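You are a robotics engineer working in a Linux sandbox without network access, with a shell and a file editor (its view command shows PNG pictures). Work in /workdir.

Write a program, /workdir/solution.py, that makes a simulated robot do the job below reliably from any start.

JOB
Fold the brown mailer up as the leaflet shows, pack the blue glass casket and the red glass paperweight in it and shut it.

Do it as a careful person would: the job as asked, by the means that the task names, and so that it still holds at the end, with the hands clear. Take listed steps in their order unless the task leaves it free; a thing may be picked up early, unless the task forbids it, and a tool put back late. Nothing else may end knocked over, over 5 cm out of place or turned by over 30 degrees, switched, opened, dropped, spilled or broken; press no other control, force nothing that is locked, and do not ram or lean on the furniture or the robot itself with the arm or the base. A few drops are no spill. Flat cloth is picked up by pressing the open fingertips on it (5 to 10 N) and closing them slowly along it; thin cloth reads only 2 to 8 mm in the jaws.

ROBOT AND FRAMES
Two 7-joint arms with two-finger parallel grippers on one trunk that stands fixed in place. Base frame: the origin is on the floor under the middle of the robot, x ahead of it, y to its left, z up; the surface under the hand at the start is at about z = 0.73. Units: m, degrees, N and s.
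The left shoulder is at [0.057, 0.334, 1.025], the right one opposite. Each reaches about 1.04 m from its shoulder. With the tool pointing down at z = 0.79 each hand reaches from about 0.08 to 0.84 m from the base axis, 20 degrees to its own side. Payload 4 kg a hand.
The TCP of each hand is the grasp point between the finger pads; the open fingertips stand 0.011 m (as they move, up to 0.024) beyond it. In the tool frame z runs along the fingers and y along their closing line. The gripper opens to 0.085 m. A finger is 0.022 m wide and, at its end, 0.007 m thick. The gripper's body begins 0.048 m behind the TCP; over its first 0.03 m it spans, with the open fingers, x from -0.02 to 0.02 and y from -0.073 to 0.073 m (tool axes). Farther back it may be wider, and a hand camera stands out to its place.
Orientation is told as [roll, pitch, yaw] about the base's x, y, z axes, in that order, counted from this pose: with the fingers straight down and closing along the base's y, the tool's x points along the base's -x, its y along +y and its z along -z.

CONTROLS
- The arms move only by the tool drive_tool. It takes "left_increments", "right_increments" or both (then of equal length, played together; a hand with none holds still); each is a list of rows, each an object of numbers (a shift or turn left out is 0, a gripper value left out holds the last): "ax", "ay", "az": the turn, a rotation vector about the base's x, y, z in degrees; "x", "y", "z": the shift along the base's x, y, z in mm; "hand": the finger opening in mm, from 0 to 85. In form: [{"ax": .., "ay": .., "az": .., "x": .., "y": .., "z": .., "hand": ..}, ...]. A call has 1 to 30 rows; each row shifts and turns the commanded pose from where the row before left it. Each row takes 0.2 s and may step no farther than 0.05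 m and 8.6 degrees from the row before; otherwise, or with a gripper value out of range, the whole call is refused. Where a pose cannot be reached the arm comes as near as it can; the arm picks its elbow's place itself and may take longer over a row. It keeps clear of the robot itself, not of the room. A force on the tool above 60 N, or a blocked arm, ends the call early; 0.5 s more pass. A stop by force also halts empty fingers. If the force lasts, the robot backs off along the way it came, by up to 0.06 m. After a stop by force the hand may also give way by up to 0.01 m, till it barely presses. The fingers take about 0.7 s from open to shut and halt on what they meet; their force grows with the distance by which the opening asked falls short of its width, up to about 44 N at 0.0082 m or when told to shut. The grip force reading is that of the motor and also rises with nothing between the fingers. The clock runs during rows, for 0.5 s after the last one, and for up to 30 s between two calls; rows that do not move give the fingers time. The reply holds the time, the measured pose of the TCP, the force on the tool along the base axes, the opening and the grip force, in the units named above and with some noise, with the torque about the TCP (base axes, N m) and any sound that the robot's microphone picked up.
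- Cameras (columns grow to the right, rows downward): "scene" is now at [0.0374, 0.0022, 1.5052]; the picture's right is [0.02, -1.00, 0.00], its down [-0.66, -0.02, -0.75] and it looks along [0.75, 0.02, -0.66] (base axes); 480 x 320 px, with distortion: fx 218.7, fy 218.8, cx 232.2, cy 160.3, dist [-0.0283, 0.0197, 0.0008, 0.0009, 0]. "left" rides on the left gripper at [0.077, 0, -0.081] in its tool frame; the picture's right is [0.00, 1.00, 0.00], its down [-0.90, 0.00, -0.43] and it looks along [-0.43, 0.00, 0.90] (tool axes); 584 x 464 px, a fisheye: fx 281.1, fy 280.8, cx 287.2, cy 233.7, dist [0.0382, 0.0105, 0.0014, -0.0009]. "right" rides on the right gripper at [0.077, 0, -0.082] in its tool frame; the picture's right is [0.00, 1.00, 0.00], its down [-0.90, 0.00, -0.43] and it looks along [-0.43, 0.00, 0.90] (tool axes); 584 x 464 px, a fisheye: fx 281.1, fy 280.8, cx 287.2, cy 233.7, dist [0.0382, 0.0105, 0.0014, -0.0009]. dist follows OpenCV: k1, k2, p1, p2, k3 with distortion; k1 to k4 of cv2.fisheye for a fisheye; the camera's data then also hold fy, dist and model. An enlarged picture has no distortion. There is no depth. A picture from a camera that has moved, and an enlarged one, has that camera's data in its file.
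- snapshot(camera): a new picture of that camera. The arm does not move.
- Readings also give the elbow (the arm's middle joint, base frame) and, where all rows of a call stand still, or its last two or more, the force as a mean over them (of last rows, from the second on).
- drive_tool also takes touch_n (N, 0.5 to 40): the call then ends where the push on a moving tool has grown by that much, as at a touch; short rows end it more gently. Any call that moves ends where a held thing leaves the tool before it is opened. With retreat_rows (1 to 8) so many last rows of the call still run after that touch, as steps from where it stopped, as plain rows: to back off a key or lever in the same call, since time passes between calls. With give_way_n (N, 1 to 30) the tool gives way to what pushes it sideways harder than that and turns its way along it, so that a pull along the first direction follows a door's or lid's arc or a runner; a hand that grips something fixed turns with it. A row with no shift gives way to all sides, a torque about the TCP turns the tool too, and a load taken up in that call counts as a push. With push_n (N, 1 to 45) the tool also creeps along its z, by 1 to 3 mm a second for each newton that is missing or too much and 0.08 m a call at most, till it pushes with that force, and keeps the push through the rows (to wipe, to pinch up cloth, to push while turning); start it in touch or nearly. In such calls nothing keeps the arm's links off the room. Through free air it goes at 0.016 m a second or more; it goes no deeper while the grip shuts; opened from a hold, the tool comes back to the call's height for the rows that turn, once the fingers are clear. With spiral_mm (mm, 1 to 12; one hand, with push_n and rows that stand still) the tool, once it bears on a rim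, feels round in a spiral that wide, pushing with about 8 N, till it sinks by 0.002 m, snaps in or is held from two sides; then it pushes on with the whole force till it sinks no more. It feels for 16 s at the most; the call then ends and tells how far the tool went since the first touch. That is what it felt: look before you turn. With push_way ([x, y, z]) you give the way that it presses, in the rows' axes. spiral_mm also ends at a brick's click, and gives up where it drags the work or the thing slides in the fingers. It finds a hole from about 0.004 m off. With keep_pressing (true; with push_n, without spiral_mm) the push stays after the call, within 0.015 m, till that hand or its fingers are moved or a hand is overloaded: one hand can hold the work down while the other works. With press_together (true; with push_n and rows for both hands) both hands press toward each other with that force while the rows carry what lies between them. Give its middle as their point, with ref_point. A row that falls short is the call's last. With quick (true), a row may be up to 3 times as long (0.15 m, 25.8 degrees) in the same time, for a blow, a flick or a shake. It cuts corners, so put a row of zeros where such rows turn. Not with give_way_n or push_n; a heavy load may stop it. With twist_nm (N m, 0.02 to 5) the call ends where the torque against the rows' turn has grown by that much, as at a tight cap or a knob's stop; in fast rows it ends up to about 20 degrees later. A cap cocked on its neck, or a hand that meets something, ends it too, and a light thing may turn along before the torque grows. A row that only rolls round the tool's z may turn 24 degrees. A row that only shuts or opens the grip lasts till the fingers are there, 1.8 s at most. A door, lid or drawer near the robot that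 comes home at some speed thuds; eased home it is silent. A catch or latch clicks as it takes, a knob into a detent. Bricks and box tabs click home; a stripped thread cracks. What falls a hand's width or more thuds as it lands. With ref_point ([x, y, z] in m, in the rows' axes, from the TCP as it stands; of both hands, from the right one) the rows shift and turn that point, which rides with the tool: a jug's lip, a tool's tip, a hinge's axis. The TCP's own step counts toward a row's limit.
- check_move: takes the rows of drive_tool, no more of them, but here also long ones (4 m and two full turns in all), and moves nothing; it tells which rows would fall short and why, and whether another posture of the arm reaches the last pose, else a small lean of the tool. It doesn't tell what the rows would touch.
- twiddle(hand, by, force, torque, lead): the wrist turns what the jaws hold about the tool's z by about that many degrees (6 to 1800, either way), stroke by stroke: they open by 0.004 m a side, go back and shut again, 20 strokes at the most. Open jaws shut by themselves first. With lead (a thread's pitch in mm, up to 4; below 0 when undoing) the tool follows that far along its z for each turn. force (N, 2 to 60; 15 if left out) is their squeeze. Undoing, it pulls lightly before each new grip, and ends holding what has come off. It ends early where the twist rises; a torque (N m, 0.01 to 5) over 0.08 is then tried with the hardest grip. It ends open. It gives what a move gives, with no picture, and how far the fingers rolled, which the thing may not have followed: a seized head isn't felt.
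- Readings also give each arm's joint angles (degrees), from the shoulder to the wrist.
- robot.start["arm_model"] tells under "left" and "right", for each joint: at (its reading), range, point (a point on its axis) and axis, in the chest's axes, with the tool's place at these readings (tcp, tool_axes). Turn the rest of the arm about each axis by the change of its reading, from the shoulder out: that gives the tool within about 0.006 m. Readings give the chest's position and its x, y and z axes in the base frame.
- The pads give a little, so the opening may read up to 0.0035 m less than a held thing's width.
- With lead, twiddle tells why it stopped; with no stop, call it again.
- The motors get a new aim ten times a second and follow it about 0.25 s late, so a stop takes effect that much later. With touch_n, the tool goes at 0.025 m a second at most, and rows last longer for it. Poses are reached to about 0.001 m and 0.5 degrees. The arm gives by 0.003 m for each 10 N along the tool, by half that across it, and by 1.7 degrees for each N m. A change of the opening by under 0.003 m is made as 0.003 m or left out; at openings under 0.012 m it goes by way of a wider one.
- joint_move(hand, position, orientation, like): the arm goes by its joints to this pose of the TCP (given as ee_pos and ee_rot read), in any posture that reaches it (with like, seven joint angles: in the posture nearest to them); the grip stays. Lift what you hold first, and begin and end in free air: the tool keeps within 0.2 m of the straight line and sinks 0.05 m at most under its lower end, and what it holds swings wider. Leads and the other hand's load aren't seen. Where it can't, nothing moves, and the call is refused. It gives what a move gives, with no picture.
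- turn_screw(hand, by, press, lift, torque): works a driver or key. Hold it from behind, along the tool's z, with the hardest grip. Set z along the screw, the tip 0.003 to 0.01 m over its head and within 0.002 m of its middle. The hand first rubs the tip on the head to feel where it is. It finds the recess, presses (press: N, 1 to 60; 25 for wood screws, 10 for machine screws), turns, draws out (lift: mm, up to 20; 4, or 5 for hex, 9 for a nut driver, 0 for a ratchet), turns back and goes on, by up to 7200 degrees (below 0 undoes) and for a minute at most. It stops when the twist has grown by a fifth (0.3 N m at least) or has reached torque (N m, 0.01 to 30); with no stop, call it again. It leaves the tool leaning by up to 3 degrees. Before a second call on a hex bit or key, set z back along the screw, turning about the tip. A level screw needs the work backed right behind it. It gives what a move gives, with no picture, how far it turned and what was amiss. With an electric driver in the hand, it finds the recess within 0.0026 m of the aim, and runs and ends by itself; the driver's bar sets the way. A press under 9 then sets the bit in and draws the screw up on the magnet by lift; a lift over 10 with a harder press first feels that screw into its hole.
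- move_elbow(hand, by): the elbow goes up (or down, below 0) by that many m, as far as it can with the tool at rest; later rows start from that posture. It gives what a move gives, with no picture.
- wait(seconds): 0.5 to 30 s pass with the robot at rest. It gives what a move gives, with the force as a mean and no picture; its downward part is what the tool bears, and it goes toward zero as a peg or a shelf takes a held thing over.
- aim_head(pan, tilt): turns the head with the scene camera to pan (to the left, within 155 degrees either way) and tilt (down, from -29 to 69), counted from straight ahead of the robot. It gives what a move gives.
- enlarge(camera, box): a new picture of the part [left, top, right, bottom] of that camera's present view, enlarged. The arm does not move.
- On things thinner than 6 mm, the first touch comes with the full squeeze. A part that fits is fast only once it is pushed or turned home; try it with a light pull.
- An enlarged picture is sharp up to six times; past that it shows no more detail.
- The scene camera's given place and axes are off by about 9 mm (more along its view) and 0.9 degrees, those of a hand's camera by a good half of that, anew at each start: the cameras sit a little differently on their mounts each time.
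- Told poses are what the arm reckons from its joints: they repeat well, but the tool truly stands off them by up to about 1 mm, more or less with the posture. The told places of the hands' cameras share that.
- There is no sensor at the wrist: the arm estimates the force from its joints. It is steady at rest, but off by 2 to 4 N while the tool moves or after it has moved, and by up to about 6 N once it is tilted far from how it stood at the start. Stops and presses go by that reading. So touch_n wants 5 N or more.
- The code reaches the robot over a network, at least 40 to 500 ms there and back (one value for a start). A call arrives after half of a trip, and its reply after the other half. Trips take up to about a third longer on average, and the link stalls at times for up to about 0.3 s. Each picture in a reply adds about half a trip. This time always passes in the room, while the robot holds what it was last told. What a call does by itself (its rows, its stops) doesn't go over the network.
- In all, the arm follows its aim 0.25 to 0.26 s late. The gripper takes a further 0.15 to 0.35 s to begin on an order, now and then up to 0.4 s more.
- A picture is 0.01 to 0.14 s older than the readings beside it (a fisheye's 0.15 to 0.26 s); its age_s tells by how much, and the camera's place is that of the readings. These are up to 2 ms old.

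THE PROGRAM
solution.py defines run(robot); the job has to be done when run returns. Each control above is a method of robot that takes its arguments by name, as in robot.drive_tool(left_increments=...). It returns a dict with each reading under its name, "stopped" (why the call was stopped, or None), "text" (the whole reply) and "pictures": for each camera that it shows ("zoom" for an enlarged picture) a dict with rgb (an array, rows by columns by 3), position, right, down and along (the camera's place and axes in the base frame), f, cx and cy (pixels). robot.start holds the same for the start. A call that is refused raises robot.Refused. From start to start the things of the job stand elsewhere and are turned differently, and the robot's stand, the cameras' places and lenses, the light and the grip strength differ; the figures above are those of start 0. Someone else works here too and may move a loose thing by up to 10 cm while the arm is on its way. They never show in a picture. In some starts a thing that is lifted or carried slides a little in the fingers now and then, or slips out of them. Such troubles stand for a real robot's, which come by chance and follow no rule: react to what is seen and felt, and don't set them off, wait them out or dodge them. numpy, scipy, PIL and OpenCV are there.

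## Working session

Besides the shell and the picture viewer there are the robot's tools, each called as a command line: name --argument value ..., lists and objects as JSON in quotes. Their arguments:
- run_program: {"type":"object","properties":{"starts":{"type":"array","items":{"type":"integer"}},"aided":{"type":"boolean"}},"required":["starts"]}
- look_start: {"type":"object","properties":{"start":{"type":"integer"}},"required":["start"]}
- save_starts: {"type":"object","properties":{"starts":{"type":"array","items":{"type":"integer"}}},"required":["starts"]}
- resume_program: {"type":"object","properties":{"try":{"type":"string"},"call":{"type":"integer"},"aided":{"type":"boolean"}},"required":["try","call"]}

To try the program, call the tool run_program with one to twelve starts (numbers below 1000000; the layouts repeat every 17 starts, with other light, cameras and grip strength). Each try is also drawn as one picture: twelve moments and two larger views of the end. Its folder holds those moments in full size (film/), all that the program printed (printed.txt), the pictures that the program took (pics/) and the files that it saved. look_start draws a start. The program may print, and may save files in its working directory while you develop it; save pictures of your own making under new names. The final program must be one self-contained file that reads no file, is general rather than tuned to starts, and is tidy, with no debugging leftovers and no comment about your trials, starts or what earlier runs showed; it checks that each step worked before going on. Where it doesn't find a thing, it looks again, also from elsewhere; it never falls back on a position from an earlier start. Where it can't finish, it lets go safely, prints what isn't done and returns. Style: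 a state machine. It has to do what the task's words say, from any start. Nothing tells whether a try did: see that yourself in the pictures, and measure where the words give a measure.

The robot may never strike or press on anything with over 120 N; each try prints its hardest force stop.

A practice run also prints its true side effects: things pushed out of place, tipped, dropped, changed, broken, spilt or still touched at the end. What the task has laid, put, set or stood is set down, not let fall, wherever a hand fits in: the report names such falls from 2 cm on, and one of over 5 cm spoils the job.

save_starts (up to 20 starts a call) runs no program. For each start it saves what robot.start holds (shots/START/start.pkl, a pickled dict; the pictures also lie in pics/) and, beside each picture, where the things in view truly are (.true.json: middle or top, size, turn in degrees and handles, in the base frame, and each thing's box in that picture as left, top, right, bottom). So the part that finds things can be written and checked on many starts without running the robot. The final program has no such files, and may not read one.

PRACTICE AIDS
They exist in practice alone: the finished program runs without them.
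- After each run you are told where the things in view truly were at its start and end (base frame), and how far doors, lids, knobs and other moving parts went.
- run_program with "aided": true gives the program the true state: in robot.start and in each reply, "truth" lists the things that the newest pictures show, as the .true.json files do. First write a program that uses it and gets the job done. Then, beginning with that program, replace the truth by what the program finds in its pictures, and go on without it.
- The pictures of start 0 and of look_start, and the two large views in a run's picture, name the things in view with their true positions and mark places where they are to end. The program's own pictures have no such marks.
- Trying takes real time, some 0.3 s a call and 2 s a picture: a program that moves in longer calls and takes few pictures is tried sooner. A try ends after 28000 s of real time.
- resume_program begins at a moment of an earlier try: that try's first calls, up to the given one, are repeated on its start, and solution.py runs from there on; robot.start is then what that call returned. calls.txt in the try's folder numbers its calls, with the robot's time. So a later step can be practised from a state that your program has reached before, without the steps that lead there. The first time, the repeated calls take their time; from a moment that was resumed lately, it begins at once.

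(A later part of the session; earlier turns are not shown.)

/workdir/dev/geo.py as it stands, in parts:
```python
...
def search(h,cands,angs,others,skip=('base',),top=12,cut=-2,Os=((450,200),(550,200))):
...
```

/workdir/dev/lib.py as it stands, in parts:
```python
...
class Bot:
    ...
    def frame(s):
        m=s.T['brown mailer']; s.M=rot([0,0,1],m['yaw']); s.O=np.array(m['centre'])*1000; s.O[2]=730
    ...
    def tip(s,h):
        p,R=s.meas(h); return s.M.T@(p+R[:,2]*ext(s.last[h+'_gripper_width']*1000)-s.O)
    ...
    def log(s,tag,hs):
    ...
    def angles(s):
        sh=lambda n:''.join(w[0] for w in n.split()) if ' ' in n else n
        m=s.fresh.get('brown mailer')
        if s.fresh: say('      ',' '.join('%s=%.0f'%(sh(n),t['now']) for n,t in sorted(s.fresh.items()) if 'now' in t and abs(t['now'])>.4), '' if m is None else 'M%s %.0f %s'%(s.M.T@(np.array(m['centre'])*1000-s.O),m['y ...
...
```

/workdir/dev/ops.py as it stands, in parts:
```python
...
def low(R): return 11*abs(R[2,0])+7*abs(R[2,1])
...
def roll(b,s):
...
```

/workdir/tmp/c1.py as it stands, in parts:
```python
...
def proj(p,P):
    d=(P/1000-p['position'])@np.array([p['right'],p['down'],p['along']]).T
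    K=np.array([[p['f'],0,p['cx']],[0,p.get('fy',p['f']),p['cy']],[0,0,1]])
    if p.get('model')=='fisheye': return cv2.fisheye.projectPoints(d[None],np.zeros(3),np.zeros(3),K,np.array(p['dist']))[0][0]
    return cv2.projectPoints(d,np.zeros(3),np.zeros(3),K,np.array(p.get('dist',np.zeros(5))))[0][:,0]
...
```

```bash
mkdir -p /workdir/src; cd /workdir/src; cat > a_base.py <<'E'
"""Fold a flat mailer into a box, pack two glass things in it and shut it.

Lengths are in mm and angles in degrees. The mailer's frame has its origin on the table under the middle
of the base panel, u toward the right side wall, v toward the lid and z up.
"""
import re
from collections import namedtuple

import cv2
import numpy as np
from scipy.optimize import least_squares
from scipy.spatial.transform import Rotation

TABLE_Z = 730.0
UP, DOWN = np.array([0, 0, 1.0]), np.array([0, 0, -1.0])
LEFT, RIGHT = -1, 1
FRONT, BACK = -1, 1
HAND = {LEFT: "left", RIGHT: "right"}
SUFFIX = {LEFT: "L", RIGHT: "R"}


class Setback(Exception):
    """A step did not go as it should."""


# ---------------------------------------------------------------- geometry

def cos_sin(angle):
    return np.cos(np.radians(angle)), np.sin(np.radians(angle))


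def wrap(angle):
    return (angle + 180) % 360 - 180


def unit(vector):
    vector = np.asarray(vector, float)
    return vector / (np.linalg.norm(vector, axis=-1, keepdims=True) + 1e-12)


def turned(vector):
    """Rotation matrix of a rotation vector given in degrees."""
    return cv2.Rodrigues(np.radians(np.asarray(vector, float)))[0]


def about_u(angle):
    return turned([angle, 0, 0])


def about_v(angle):
    return turned([0, angle, 0])


def about_z(angle):
    return turned([0, 0, angle])


def spaced(outline, gap):
    """Points along a closed outline, at most gap apart, and the direction of the outline at each."""
    points, ways = [], []
    for a, b in zip(outline, np.roll(outline, -1, 0)):
        count = int(np.ceil(np.linalg.norm(b - a) / gap))
        points += [a + (b - a) * (i + .5) / count for i in range(count)]
        ways += [unit(b - a)] * count
    return np.array(points), np.array(ways)


class Frame:
    """A place and a heading on the table."""

    def __init__(self, x, y, yaw):
        self.place = np.array([x, y, yaw], float)
        self.origin = np.array([x, y, TABLE_Z])
        self.axes = about_z(yaw)

    def to_world(self, points):
        return np.asarray(points, float) @ self.axes.T + self.origin

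    def from_world(self, points):
        return (np.asarray(points, float) - self.origin) @ self.axes


# ---------------------------------------------------------------- the mailer

CARD_THICKNESS = 3.0


class Panel:
    """A panel of the flat blank, hinged to its parent at a point and lying away from it in a direction."""

    def __init__(self, parent, hinge, away, outline):
        self.parent, self.away = parent, away
        self.hinge = np.r_[hinge, CARD_THICKNESS / 2]
        outline = np.array(outline, float)
        if cv2.contourArea(outline.astype(np.float32), oriented=True) < 0:
            outline = outline[::-1]
        self.corners = np.c_[outline, np.full(len(outline), CARD_THICKNESS / 2)]
        self.rim, self.along = spaced(self.corners, 6)
        self.outward = np.cross(self.along, UP)


def cut_panels():
    def symmetric(half):
        return half + [(-u, v) for u, v in half[::-1]]

    panels = {
        "base": Panel(None, (0, 0), None, symmetric([(88.3, -56.5), (88.3, 56.5)])),
        "front": Panel("base", (0, -56.5), (0, -1),
                       symmetric([(3, -114), (9, -118), (11, -124.5), (85, -124.5), (85, -56.5)])),
        "back": Panel("base", (0, 56.5), (0, 1), symmetric([(85, 56.5), (85, 124.6)])),
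        "lid": Panel("back", (0, 124.6), (0, 1), symmetric([(77, 124.6), (77, 234.4)])),
        "tuck": Panel("lid", (0, 234.4), (0, 1),
                      symmetric([(72, 234.4), (72, 273), (69, 284), (61, 292), (50, 295)])),
    }
    ear = [(85, 58.8), (133, 58.8), (137, 63), (137, 106), (113, 120), (85, 121.5)]
    wing = [(77, 127), (89, 127.5), (100, 131), (113, 141), (125, 155), (135, 172), (135, 207), (77, 227)]
    outer = [(88.3, -56.5), (96, -58), (156.3, -58), (156.3, 58), (96, 58), (88.3, 56.5)]
    top = [(156.3, -54), (163, -54), (163, 54), (156.3, 54)]
    inner = [(163, 53.5), (229, 51), (229, 41), (231.5, 39), (231.5, 21), (229, 19)]
    inner += [(u, -v) for u, v in inner[::-1]]
    for side, x in SUFFIX.items():
        for name, parent, hinge, outline in (
                ("back ear", "back", 85, ear), ("front ear", "front", 85, [(u, -v) for u, v in ear]),
                ("wing", "lid", 77, wing), ("outer", "base", 88.3, outer),
                ("top", "outer" + x, 156.3, top), ("inner", "top" + x, 163, inner)):
            panels[name + x] = Panel(parent, (side * hinge, 0), (side, 0), [(side * u, v) for u, v in outline])
    return panels


PANELS = cut_panels()
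WALL = {FRONT: "front", BACK: "back"}


def folded(angles):
    """For each panel, the rotation and shift that take it from the flat blank to its place at these folds."""
    places = {"base": (np.eye(3), np.zeros(3))}
    for name, panel in PANELS.items():
        if panel.parent:
            fold = turned(np.array([panel.away[1], -panel.away[0], 0.0]) * angles.get(name, 0))
            axes, shift = places[panel.parent]
            places[name] = axes @ fold, axes @ (panel.hinge - fold @ panel.hinge) + shift
    return places


def on_panel(name, point, angles):
    """Where a point of the flat panel comes to lie, and the panel's axes there."""
    axes, shift = folded(angles)[name]
    return axes @ np.asarray(point, float) + shift, axes


RIM = np.vstack([panel.rim for panel in PANELS.values()])
RIM_ALONG = np.vstack([panel.along for panel in PANELS.values()])
RIM_OUTWARD = np.vstack([panel.outward for panel in PANELS.values()])
RIM_PANEL = np.concatenate([[i] * len(panel.rim) for i, panel in enumerate(PANELS.values())])


def rim_at(frame, angles, offset=0.0):
    """The rim points of all panels in the base frame; offset moves them within the flat blank first."""
    axes, shifts = (np.array(x)[RIM_PANEL] for x in zip(*folded(angles).values()))
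    return frame.to_world(np.einsum("nij,nj->ni", axes, RIM + offset) + shifts)

E
cat > b_view.py <<'E'

# ---------------------------------------------------------------- pictures

class View:
    """A picture with its camera, and where it shows card and where bare table."""

    def __init__(self, camera, picture, mounts):
        self.camera, self.mounts = camera, mounts
        self.position = np.array(picture["position"]) * 1000
        self.axes = np.array([picture["right"], picture["down"], picture["along"]])
        self.focus = np.array([picture["f"], picture.get("fy", picture["f"])])
        self.centre = np.array([picture["cx"], picture["cy"]])
        self.model, self.dist = picture.get("model"), picture.get("dist")
        self.rgb = cv2.GaussianBlur(picture["rgb"].astype(np.float32), (0, 0), .8)
        self.light = np.log(self.rgb + 4)
        red, blue = self.light[..., 0] - self.light[..., 1], self.light[..., 2] - self.light[..., 1]
        self.lit = self.rgb.max(2) > 28
        green = (red < -.09) & (red > -.4) & (blue < .03) & (self.rgb[..., 1] > 40)
        cast = (np.median(red[green]), np.median(blue[green])) if green.mean() > .02 else (-.18, -.16)
        self.red, self.blue = red - cast[0], blue - cast[1]
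        self.table = self.lit & (abs(self.red) < .15) & (abs(self.blue) < .11)
        self.card = self.lit & (self.red > .22) & (self.red < .9) & (self.blue < -.03)
        self.vote = self.card.astype(np.float32) - self.table

    def project(self, points):
        """Pixels of points in the base frame."""
        mount = self.mounts[self.camera]
        d = (points - self.position) @ (turned(mount[3:]) @ self.axes).T + mount[:3]
        radius = np.hypot(d[..., 0], d[..., 1]) + 1e-9
        if self.model == "fisheye":
            angle = np.minimum(np.arctan2(radius, d[..., 2]), 1.5)
            xy = d[..., :2] * (angle * np.polyval([*self.dist[::-1], 1], angle ** 2) / radius)[..., None]
        else:
            xy = d[..., :2] / np.maximum(d[..., 2:], radius[..., None] / 2)
            if self.dist is not None:
                k1, k2, p1, p2, k3 = self.dist
                x, y, r2 = xy[..., 0], xy[..., 1], (xy ** 2).sum(-1)
                skew = np.stack([2 * p1 * x * y + p2 * (r2 + 2 * x * x), p1 * (r2 + 2 * y * y) + 2 * p2 * x * y], -1)
                xy = xy * np.polyval([k3, k2, k1, 1], r2)[..., None] + skew
        return xy * self.focus + self.centre

    @staticmethod
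    def sample(image, pixels):
        pixels = pixels.astype(np.float32)
        return cv2.remap(image.astype(np.float32), pixels[..., 0], pixels[..., 1], cv2.INTER_LINEAR)

    def silhouette(self, frame, angles):
        mask = np.zeros(self.card.shape, np.uint8)
        for face in (-1, 1):
            pixels = self.project(rim_at(frame, angles, UP * face * CARD_THICKNESS / 2))
            for i in range(len(PANELS)):
                cv2.fillPoly(mask, [np.round(pixels[RIM_PANEL == i] * 16).astype(np.int32)], 1, shift=4)
        return mask

    def overlap(self, frame, angles):
        """Card less bare table inside the mailer's silhouette, in square mm at the mailer's distance."""
        scale = np.linalg.norm(frame.origin - self.position) / self.focus[0]
        return float(self.vote[self.silhouette(frame, angles) > 0].sum()) * scale ** 2

    def rim_pixels(self, frame, angles):
        """For each rim point: its pixel, the outward normal there and half the rim's width in pixels."""
        pixels = self.project(rim_at(frame, angles))
        along, outward, across = (self.project(rim_at(frame, angles, way)) - pixels
                                  for way in (RIM_ALONG, RIM_OUTWARD, UP * CARD_THICKNESS / 2))
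        normals = unit(along[:, ::-1] * [1, -1])
        normals *= np.where((normals * outward).sum(1) < 0, -1, 1)[:, None]
        return pixels, normals, abs((normals * across).sum(1))

    def edges(self, frame, angles, reach):
        """Match the silhouette to card-against-table edges within reach pixels.

        Gives the matched rim points, their normals, where along these they were seen, and how many other
        points of the silhouette the picture contradicts.
        """
        pixels, normals, half = self.rim_pixels(frame, angles)
        pixels = pixels + normals * half[:, None]
        mask = self.silhouette(frame, angles)
        free = self.sample(mask, pixels[:, None] + normals[:, None] * np.array([2.5, 5])[:, None]).max(1) < .2
        steps = np.arange(-reach - 3, reach + 3.1, .5)
        line = pixels[:, None] + normals[:, None] * steps[:, None]
        red, card, table = (self.sample(image, line) for image in (self.red - .2, self.card, self.table))
        crossing = (red[:, 6:-7] > 0) & (red[:, 7:-6] <= 0) & (card[:, 2:-11] > .5) & (table[:, 12:-1] > .5)
        best = np.where(crossing, abs(steps[6:-7]), np.inf).argmin(1)
        found = free & crossing.any(1)
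        i = np.flatnonzero(found)
        before, after = red[i, best[i] + 6], red[i, best[i] + 7]
        offset = steps[best[i] + 6] + .5 * before / (before - after) - half[i]
        middle = len(steps) // 2
        wrong = free & ~found & ((table[:, middle - 5] > .5) & (table[:, middle] > .5) | (card[:, middle + 6] > .5))
        return i, normals[i], (pixels[i] * normals[i]).sum(1) + offset, int(wrong.sum())


def fit_mailer(views, frame, angles, free=(), calibrate=False):
    """Fit the mailer's place, the named folds and, if asked, the cameras' mounts to the pictures' edges.

    Gives the frame, the folds, the number of edge points that agree and their share of all that tell.
    """
    cameras = sorted({view.camera for view in views}) if calibrate else []
    mounts = views[0].mounts
    prior = np.r_[frame.place, [angles.get(name, 0) for name in free], np.zeros(6 * len(cameras))]
    spread = np.r_[20, 20, 5, [15] * len(free), [6, 6, 6, .6, .6, .6] * len(cameras)]

    def unpack(x):
        mounts.update(zip(cameras, x[3 + len(free):].reshape(-1, 6).copy()))
        return Frame(*x[:3]), {**angles, **dict(zip(free, x[3:]))}

    def misfit(x):
        rim = rim_at(*unpack(x))
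        errors = [(view.project(rim[i]) * normals).sum(1) - seen for view, (i, normals, seen, _) in zip(views, matches)]
        return np.concatenate(errors + [(x - prior) / spread])

    x = np.r_[prior[:3 + len(free)], np.ravel([mounts[camera] for camera in cameras])]
    for reach in (18, 12, 8, 5, 3) if calibrate else (9, 5, 3):
        matches = [view.edges(*unpack(x), reach) for view in views]
        x = least_squares(misfit, x, loss="cauchy", f_scale=reach / 4, x_scale=spread, max_nfev=8).x
    errors = misfit(x)[:-len(x)]
    agree = int((abs(errors) < 2).sum())
    return *unpack(x), agree, agree / (len(errors) + sum(match[3] for match in matches) + 1)


class TableMap:
    """A picture laid out on a level plane, as a grid over the base frame's x and y."""

    def __init__(self, view, cell, height=0.0, corner=(150, -650), size=(1000, 1450)):
        self.view, self.cell, self.corner = view, cell, np.array(corner, float)
        self.x, self.y = np.mgrid[0:size[0]:cell, 0:size[1]:cell] + self.corner[:, None, None]
        self.pixels = view.project(np.dstack([self.x, self.y, np.full(self.x.shape, TABLE_Z + height)]))

    def of(self, image):
        return self.view.sample(image, self.pixels)


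def find_blank(view):
    """The frame at which the flat blank, with bare table around it, best matches the picture."""
    plan, half = TableMap(view, 8), 42
    vote = cv2.copyMakeBorder(plan.of(view.vote), *[half] * 4, cv2.BORDER_CONSTANT)
    results = []
    for yaw in range(-180, 180, 4):
        mask = np.zeros((2 * half + 1,) * 2, np.uint8)
        for panel in PANELS.values():
            cells = (panel.corners @ about_z(yaw).T)[:, 1::-1] / plan.cell + half
            cv2.fillPoly(mask, [np.round(cells * 16).astype(np.int32)], 1, shift=4)
        ring = cv2.dilate(mask, np.ones((7, 7), np.uint8)) - mask
        pattern = (mask / mask.sum() - ring / ring.sum()).astype(np.float32)
        _, score, _, (column, row) = cv2.minMaxLoc(cv2.matchTemplate(vote, pattern, cv2.TM_CCORR))
        results.append((score, plan.x[row, column], plan.y[row, column], yaw))
    score, *place = max(results)
    return Frame(*place) if score > 1 else None

E
cat > /workdir/tmp/v1.py <<'E'
import pickle,json,time
for f in('a_base','b_view'): exec(open('/workdir/src/%s.py'%f).read())
np.set_printoptions(precision=1,suppress=True,linewidth=200)
for i in range(17):
    st=pickle.load(open(f'/workdir/shots/{i}/start.pkl','rb'))
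    m=[t for c in('scene','left','right') for t in json.load(open(f'/workdir/shots/{i}/pics/000_{c}.true.json'))['things'] if t['name']=='brown mailer'][0]
    T=np.r_[np.array(m['centre'][:2])*1000,m['yaw']]
    mounts={c:np.zeros(6) for c in('scene','left','right')}
    V=[View(c,st['pictures'][c],mounts) for c in mounts]; t=time.time()
    f=find_blank(V[0]); t1=time.time()
    f2,_,n,q=fit_mailer(V,f,{},calibrate=True)
    print(i,f.place-T,f2.place-T,n,round(q,2),mounts['left'],'%.1f %.1f'%(t1-t,time.time()-t1))
E
python3 /workdir/tmp/v1.py; python3 -c "
import pickle;d=pickle.load(open('/workdir/runs/003_start5/t0.pkl','rb'));print(type(d),list(d)[:12])"
```

```text
0 [-1. 17. -1.] [-0.1  2.5  0. ] 652 1.0 [ 3.2  3.9 -6.6  0.1 -0.5  0.1] 0.1 0.3
1 [-5.  4. -1.] [-6.6 -1.2 -0.5] 521 0.91 [-2.3 -1.6  3.9  0.2 -0.3 -0.4] 0.1 0.4
2 [29. -4.  1.] [-2.2 -1.3  0.2] 752 1.0 [-0.1  2.1 -3.9  0.4  0.5  0.1] 0.1 0.3
3 [ 2. -6.  2.] [-4.   1.1 -0.2] 577 1.0 [ 0.1  2.4  0.2 -0.6 -0.2 -0.1] 0.1 0.3
4 [ -9. -24.   1.] [ 5.1 -5.2 -0.2] 703 0.96 [14.4  4.5 -2.2  0.8 -0.8 -0.2] 0.1 0.3
5 [5. 9. 1.] [-2.6  3.1 -0.4] 804 1.0 [-2.8 -0.9 -9.1  0.2 -0.4  0. ] 0.1 0.3
6 [-8.  0.  3.] [-3.5  0.7  0.7] 767 1.0 [ 0.9 -3.5  3.2 -0.4 -0.1 -0.1] 0.1 0.3
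7 [25.  5.  1.] [ 5.2  0.1 -0.1] 817 0.97 [ 4.2  2.9 -5.6  0.3 -0.8  0.1] 0.1 0.3
8 [21. -3. -3.] [ 1.  -2.7 -0.3] 587 0.99 [ 0.8 -8.   4.4  0.1 -0.4 -0.4] 0.1 0.3
9 [ 9. -5.  3.] [ 2.1 -3.7  0.7] 817 0.97 [-0.9  0.3 -0.8 -0.4 -0.1 -0.1] 0.1 0.4
10 [-2. 11.  0.] [-4.  -1.4  0.7] 903 1.0 [-0.6 -1.  -2.  -0.4  0.3  0.2] 0.1 0.4
11 [ -5. -15.   2.] [-4.7 -7.6  0.5] 801 0.98 [ 4.3  3.6  0.5 -0.3 -0.2  0.1] 0.1 0.3
12 [ 7.  5. -1.] [ 0.4 -1.8  0.4] 835 1.0 [ 0.  -2.4 -8.1 -0.3  0.2 -0.1] 0.1 0.3
13 [ 1. 16.  0.] [-1.6  4.7  0. ] 744 0.96 [ 2.2  4.   0.1  0.1 -0.1  0.3] 0.1 0.3
14 [-9.  7. -2.] [-10.1   1.1   0.2] 618 0.96 [ 4.3  7.3 -7.4 -0.  -0.7 -0.3] 0.1 0.4
15 [31. 17. -1.] [ 2.8 -1.8  0.2] 844 0.99 [-1.1 -3.1 12.6 -0.2 -0.3 -0.4] 0.1 0.3
16 [23. -1. -2.] [ 5.7  0.2 -1.1] 739 0.95 [ 1.6  1.  16.4  0.1 -0.4  0.1] 0.1 0.3
<class 'dict'> ['position', 'right', 'down', 'along', 'f', 'cx', 'cy', 'age_s', 'rgb']
```

```bash
cd /workdir; python3 - <<'E'
import cv2,numpy as np,json
ims=[]
for i in (5,9,11,13,15,12):
    T=[t for t in json.load(open(f'shots/{i}/pics/000_right.true.json'))['things'] if 'glass' in t['name']]
    im=cv2.imread(f'shots/{i}/pics/000_right.png')
    if not T: continue
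    k=[k for k in T[0] if 'box' in k][0]; b=np.array([t[k] for t in T]); c=((b[:,:2].min(0)+b[:,2:].max(0))/2).astype(int)
    ims.append(cv2.resize(cv2.getRectSubPix(im,(200,200),(float(c[0]),float(c[1]))),None,fx=2,fy=2,interpolation=cv2.INTER_CUBIC))
print(T)
ims+=[ims[0]*0]*6
cv2.imwrite('tmp/m.png',np.vstack([np.hstack(ims[:3]),np.hstack(ims[3:6])]))
E
```

```text
[{'name': 'blue glass casket', 'centre': [0.563, -0.206, 0.752], 'size': [0.054, 0.086, 0.024], 'yaw': -166.0, 'tilt': 0, 'foot_top_z': [0.74, 0.764], 'box': [230, 174, 298, 225]}, {'name': 'red glass paperweight', 'centre': [0.549, -0.102, 0.75], 'size': [0.06, 0.053, 0.021], 'yaw': 92.0, 'tilt': 0, 'foot_top_z': [0.74, 0.761], 'box': [316, 171, 361, 210]}]
```

View /workdir/tmp/m.png

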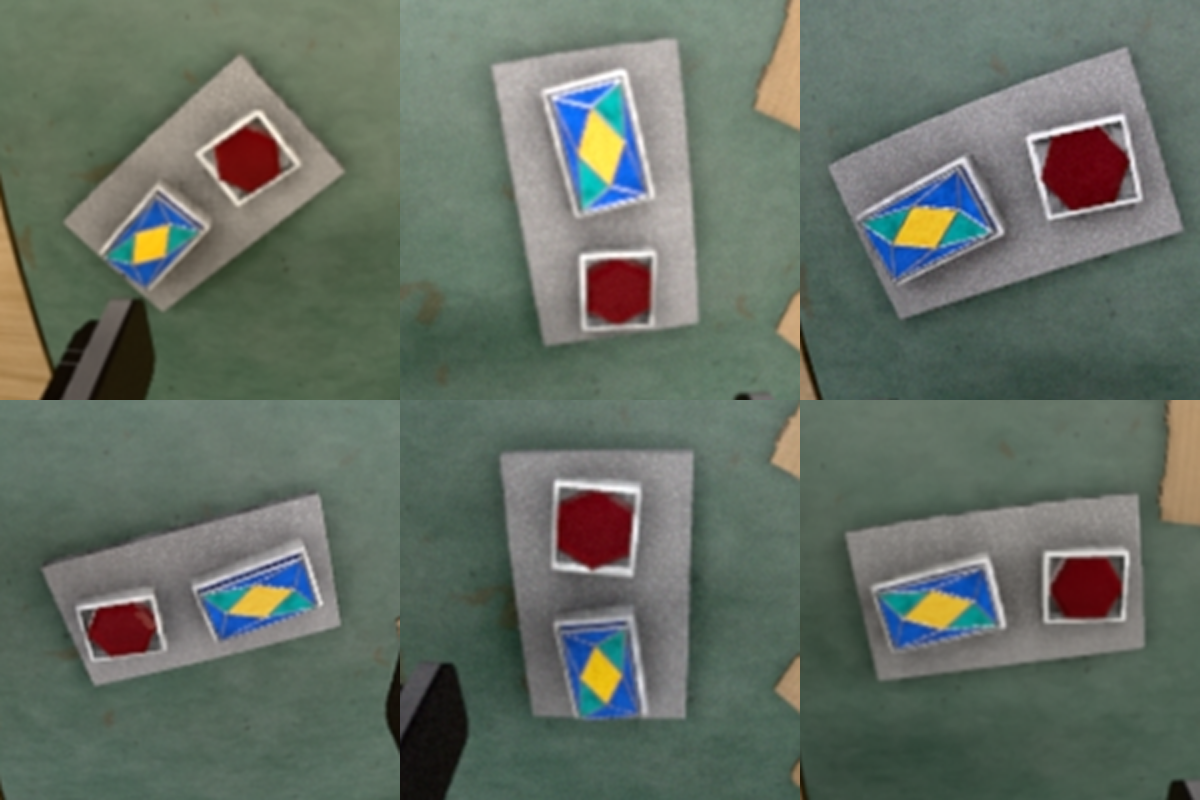

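```bash
cd /workdir/src; cat > c_rig.py <<'E'

# ---------------------------------------------------------------- arms and hands

SHOULDER = {LEFT: np.array([57, 334, 1025.0]), RIGHT: np.array([57, -334, 1025.0])}
HOME = {LEFT: (400, 540, 1000), RIGHT: (380, -400, 1000)}
HOME_JOINTS = {LEFT: [-30, 20, 0, 90, 0, 70, 0], RIGHT: [10, 20, 0, 90, 0, 70, 0]}
TOOL_AT_REST = np.diag([-1.0, 1, -1])
TIP_TO_WRIST, WRIST_REACH = 333, 690


def tip_length(opening):
    """How far the fingertips stand beyond the TCP; they swing on links as the gripper closes."""
    return 11 + np.sqrt(57.1 ** 2 - (opening / 2 - 5.5) ** 2) - np.sqrt(57.1 ** 2 - 37 ** 2)


def tool_axes(fingers, camera):
    """Tool axes with the fingers pointing one way and the camera's side facing as near as may be another."""
    z = unit(fingers)
    x = unit(np.asarray(camera) - z * (z @ camera))
    return np.c_[x, np.cross(z, x), z]


def leaning(azimuth, lean, camera):
    """Tool axes of a hand that points down with its wrist leaning toward an azimuth."""
    return tool_axes(about_z(azimuth) @ about_v(lean) @ DOWN, camera)


def mirrored(side, axes):
    """The right hand's axes as they are, or mirrored for the left hand."""
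    return np.diag([side, 1, 1]) @ axes @ np.diag([1, side, 1])


def corner_drop(axes):
    """How far the lowest corner of the closed fingertips lies below their middle."""
    return 11 * abs(axes[2, 0]) + 7 * abs(axes[2, 1])


def reaching(side, point, beyond=TIP_TO_WRIST, least=0):
    """The most upright direction of the fingers from which the arm reaches a point in the base frame."""
    inward = unit((SHOULDER[side] - point) * [1, 1, 0])
    for lean in range(least, 60, 2):
        c, s = cos_sin(lean)
        fingers = DOWN * c - inward * s
        if np.linalg.norm(point - fingers * beyond - SHOULDER[side]) < WRIST_REACH:
            break
    return fingers


class Pose(namedtuple("Pose", "tip axes opening", defaults=[0])):
    """The point between the fingertips, the tool's axes and the opening, in the mailer's frame."""

    def moved(self, *shift):
        return self._replace(tip=np.add(self.tip, shift))

    def backed(self, distance):
        return self._replace(tip=self.tip - self.axes[:, 2] * distance)

    def opened(self, opening):
        return self._replace(opening=opening)


class Arm:
    """Kinematics of one arm in the base frame."""

    def __init__(self, start, side):
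        model, chest = start["arm_model"][HAND[side]], np.array(start["chest axes"])
        self.at, self.limits = np.array(model["at"]), np.array(model["range"]).T + [[2], [-2]]
        self.points = (model["point"] @ chest + start["chest position"]) * 1000
        self.pivots = unit(model["axis"] @ chest)
        self.tcp = (model["tcp"] @ chest + start["chest position"]) * 1000
        self.axes = Rotation.from_matrix((model["tool_axes"] @ chest).T).as_matrix()

    def forward(self, joints):
        turn, shift, points, pivots = np.eye(3), np.zeros(3), [], []
        for point, pivot, angle in zip(self.points, self.pivots, joints - self.at):
            points.append(turn @ point + shift)
            pivots.append(turn @ pivot)
            step = turned(pivot * angle)
            turn, shift = turn @ step, shift + turn @ (point - step @ point)
        return turn @ self.tcp + shift, turn @ self.axes, np.array(points), np.array(pivots)

    def solve(self, joints, tcp, axes):
        """Joint angles for a pose, found from the given ones; the last joint may wind without end."""
        joints, (low, high) = np.array(joints, float), self.limits.copy()
        low[6], high[6] = -720, 720
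        for _ in range(60):
            now, now_axes, points, pivots = self.forward(joints)
            error = np.r_[(tcp - now) / 300, Rotation.from_matrix(axes @ now_axes.T).as_rotvec()]
            if np.linalg.norm(error) < 2e-3:
                break
            jacobian = np.r_[np.cross(pivots, now - points).T / 300, pivots.T]
            inverse = jacobian.T @ np.linalg.inv(jacobian @ jacobian.T + 1e-3 * np.eye(6))
            ease = -np.sign(joints) * np.maximum(0, abs(joints) - high + 12) * [0, .5, 0, 0, .5, .5, 0]
            ease[2] = -.02 * joints[2]
            step = np.degrees(inverse @ error) + (np.eye(7) - inverse @ jacobian) @ ease
            joints = np.clip(joints + step * min(1, 15 / (abs(step).max() + 1e-9)), low, high)
        return joints


class Rig:
    """Both hands, moved through poses that are given in the mailer's frame."""

    def __init__(self, robot):
        self.robot, self.reading = robot, robot.start
        self.arms = {side: Arm(robot.start, side) for side in HAND}
        self.frame = Frame(0, 0, 0)
        self.aim = {side: self.tcp(side) for side in HAND}
        self.asked = {side: self.width(side) for side in HAND}
        self.clicks = 0

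    def call(self, control, **arguments):
        reply = getattr(self.robot, control)(**arguments)
        if "left_ee_pos" in reply:
            self.reading = reply
        self.clicks += sum(line.count("click") for line in reply["text"].splitlines() if "heard" in line)
        return reply

    def read(self, side, name):
        return np.array(self.reading[f"{HAND[side]}_{name}"])

    def width(self, side):
        return float(self.read(side, "gripper_width")) * 1000

    def force(self, side):
        return self.read(side, "ft_force") @ self.frame.axes

    def tcp(self, side):
        turn = Rotation.from_euler("xyz", self.read(side, "ee_rot"), degrees=True)
        return self.read(side, "ee_pos") * 1000, turn.as_matrix() @ TOOL_AT_REST

    def pose_of(self, tcp, axes, opening):
        return Pose(self.frame.from_world(tcp + axes[:, 2] * tip_length(opening)), self.frame.axes.T @ axes, opening)

    def tcp_of(self, pose):
        axes = self.frame.axes @ pose.axes
        return self.frame.to_world(pose.tip) - axes[:, 2] * tip_length(pose.opening), axes

    def pose(self, side):
        return self.pose_of(*self.tcp(side), max(self.asked[side], 0))

    def sync(self, *sides):
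        """Count further moves from where the hands really are."""
        self.aim.update({side: self.tcp(side) for side in sides})

    def wait(self, seconds):
        self.call("wait", seconds=seconds)

    def rows(self, paths, step, turn):
        """Rows for drive_tool along the paths, and for each row the index of the pose that it heads for."""
        rows, heading = {side: [] for side in paths}, []
        for i, poses in enumerate(zip(*paths.values())):
            legs = {}
            for side, pose in zip(paths, poses):
                (tcp, axes), (new_tcp, new_axes) = self.aim[side], self.tcp_of(pose)
                legs[side] = np.r_[new_tcp - tcp, Rotation.from_matrix(new_axes @ axes.T).as_rotvec(degrees=True)]
                self.aim[side] = new_tcp, new_axes
            count = max(int(max(np.linalg.norm(leg[:3]) / step, np.linalg.norm(leg[3:]) / turn)) + 1
                        for leg in legs.values())
            heading += [i] * count
            for side, pose in zip(paths, poses):
                row = dict(zip(("x", "y", "z", "ax", "ay", "az"), (legs[side] / count).tolist()))
                if abs(pose.opening - self.asked[side]) > .5:
                    row["hand"] = self.asked[side] = float(np.clip(pose.opening, 0, 85))
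                rows[side] += [row] * count
        return rows, heading

    def move_both(self, paths, step=20, turn=7, carrying=False, **options):
        """Drive hands along paths of equal length. Tells whether a touch that was asked for ended the move."""
        for _ in range(8):
            rows, heading = self.rows(paths, step, turn)
            for first in range(0, len(heading), 30):
                batch = {f"{HAND[side]}_increments": rows[side][first:first + 30] for side in paths}
                reply = self.call("drive_tool", **batch, **options)
                if reply["stopped"] or "out of reach" in reply["text"]:
                    break
            else:
                return False
            self.sync(*paths)
            self.asked.update(dict.fromkeys(paths, -1))
            reason = str(reply["stopped"] or "a pose is out of reach")
            row = re.search(r"row (\d+)", reason)
            if "left the tool" in reason and row and not carrying:
                paths = {side: path[heading[first + int(row.group(1)) - 1]:] for side, path in paths.items()}
            elif "touch" in reason and "touch_n" in options:
                return True
            else:
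                break
        raise Setback(reason)

    def move(self, side, path, step=20, **options):
        return self.move_both({side: list(path)}, step, **options)

    def route(self, side, goal):
        """The straight way to a pose, rolling the hand the way round that keeps its last joint in range."""
        (tcp, axes), (new_tcp, new_axes) = self.aim[side], self.tcp_of(goal)
        swing = unit(np.cross(axes[:, 2], new_axes[:, 2])) * np.degrees(
            np.arccos(np.clip(axes[:, 2] @ new_axes[:, 2], -1, 1)))
        rest = (turned(swing) @ axes).T @ new_axes
        roll = np.degrees(np.arctan2(rest[1, 0], rest[0, 0]))

        def way(roll):
            return [(tcp + (new_tcp - tcp) * t, turned(swing * t) @ axes @ about_z(roll * t))
                    for t in np.arange(1, 9) / 8]

        def winding(roll):
            joints = self.read(side, "joint angles")
            for target in way(roll):
                joints = self.arms[side].solve(joints, *target)
            return abs(joints[6])

        if winding(roll) > 150:
            roll = min(roll, roll - 360 * np.sign(roll), key=winding)
        return [self.pose_of(*target, goal.opening) for target in way(roll)]

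    def fly_both(self, goals, **options):
        """Go through free air."""
        self.sync(*goals)
        self.move_both({side: self.route(side, goal) for side, goal in goals.items()}, 45, 8.4, **options)

    def fly(self, side, goal, **options):
        self.fly_both({side: goal}, **options)

    def home(self, side):
        """Go by the joints to a place beside the work, in a posture that leaves the view free."""
        if np.linalg.norm(self.tcp(side)[0] - HOME[side]) > 10:
            reply = self.call("joint_move", hand=HAND[side], position=[x / 1000 for x in HOME[side]],
                              orientation=[0, 0, 180], like=HOME_JOINTS[side])
            if reply["stopped"]:
                raise Setback(reply["stopped"])
        self.sync(side)

    def rise(self, side, height=260):
        """Go straight up, clear of the mailer."""
        self.sync(side)
        pose = self.pose(side)
        if pose.tip[2] < height - 20:
            self.move(side, [pose.moved(0, 0, height - pose.tip[2])], 45)

    def press(self, side, force, rows, shift=(0, 0), keep=True):
        """Push down with a force, shifting sideways in the first three rows."""
        x, y, _ = (self.frame.axes @ np.r_[shift, 0] / 3).tolist()
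        increments = {f"{HAND[side]}_increments": [{"x": x, "y": y}] * 3 + [{"x": 0}] * (rows - 3)}
        self.call("drive_tool", **increments, push_n=force, push_way=[0, 0, -1], keep_pressing=keep)
        self.sync(side)

    def stop_pressing(self, side):
        self.sync(side)
        pose = self.pose(side)
        self.move(side, [pose.moved(0, 0, 30)], 11)
        self.sync(side)

E
grep -h -o 'STOP.\{0,140\}' /workdir/runs/*/log.txt | sed -E 's/[0-9.]+/N/g' | sort | uniq -c | sort -rn | head; grep -h -o 'heard.\{0,60\}' /workdir/runs/*/log.txt | sort | uniq -c | head -5
```

```text
      3 STOP in row N (left hand): the force on the tool changed by as much        M[-N  N  N ] -N N
      3 STOP in row N (left hand): the force on the tool cha        M[-N  -N  N ] -N N
      2 STOP in row N (left hand): the force on the tool changed by as much        M[N N N] -N N
      1 STOP in row N (right hand): the held thing left the tool; the commanded pose is now the measured one       fw=N lfe=-N rfe=-N M[ N -N  N ]
      1 STOP in row N (right hand): the held thing left the tool; the commanded pose is now the measured one       bw=N fw=N lbe=N lfe=N rbe=N rfe=
      1 STOP in row N (right hand): the force on the tool pa stops so far: N, the hardest at N N       fw=N M[N N  N ] -N N
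      1 STOP in row N (right hand): the force on the tool pa stops so far: N, the hardest at N N        M[-N  N  N ] -N N
      1 STOP in row N (right hand): the force on the tool ch        M[-N  N   N ] -N N
      1 STOP in row N (left hand): the force on the tool changed by as much        M[-N   N  N ] -N N
      1 STOP in row N (left hand): the force on the tool cha        M[N N N] -N N
      1 heard: click, click
      1 heard: click, click       bw=87 fw=87 lbe=84 lfe=85 lid=1 rbe=90 
      1 heard: click, click       bw=88 fw=88 lbe=90 lfe=90 liw=100 low=9
```

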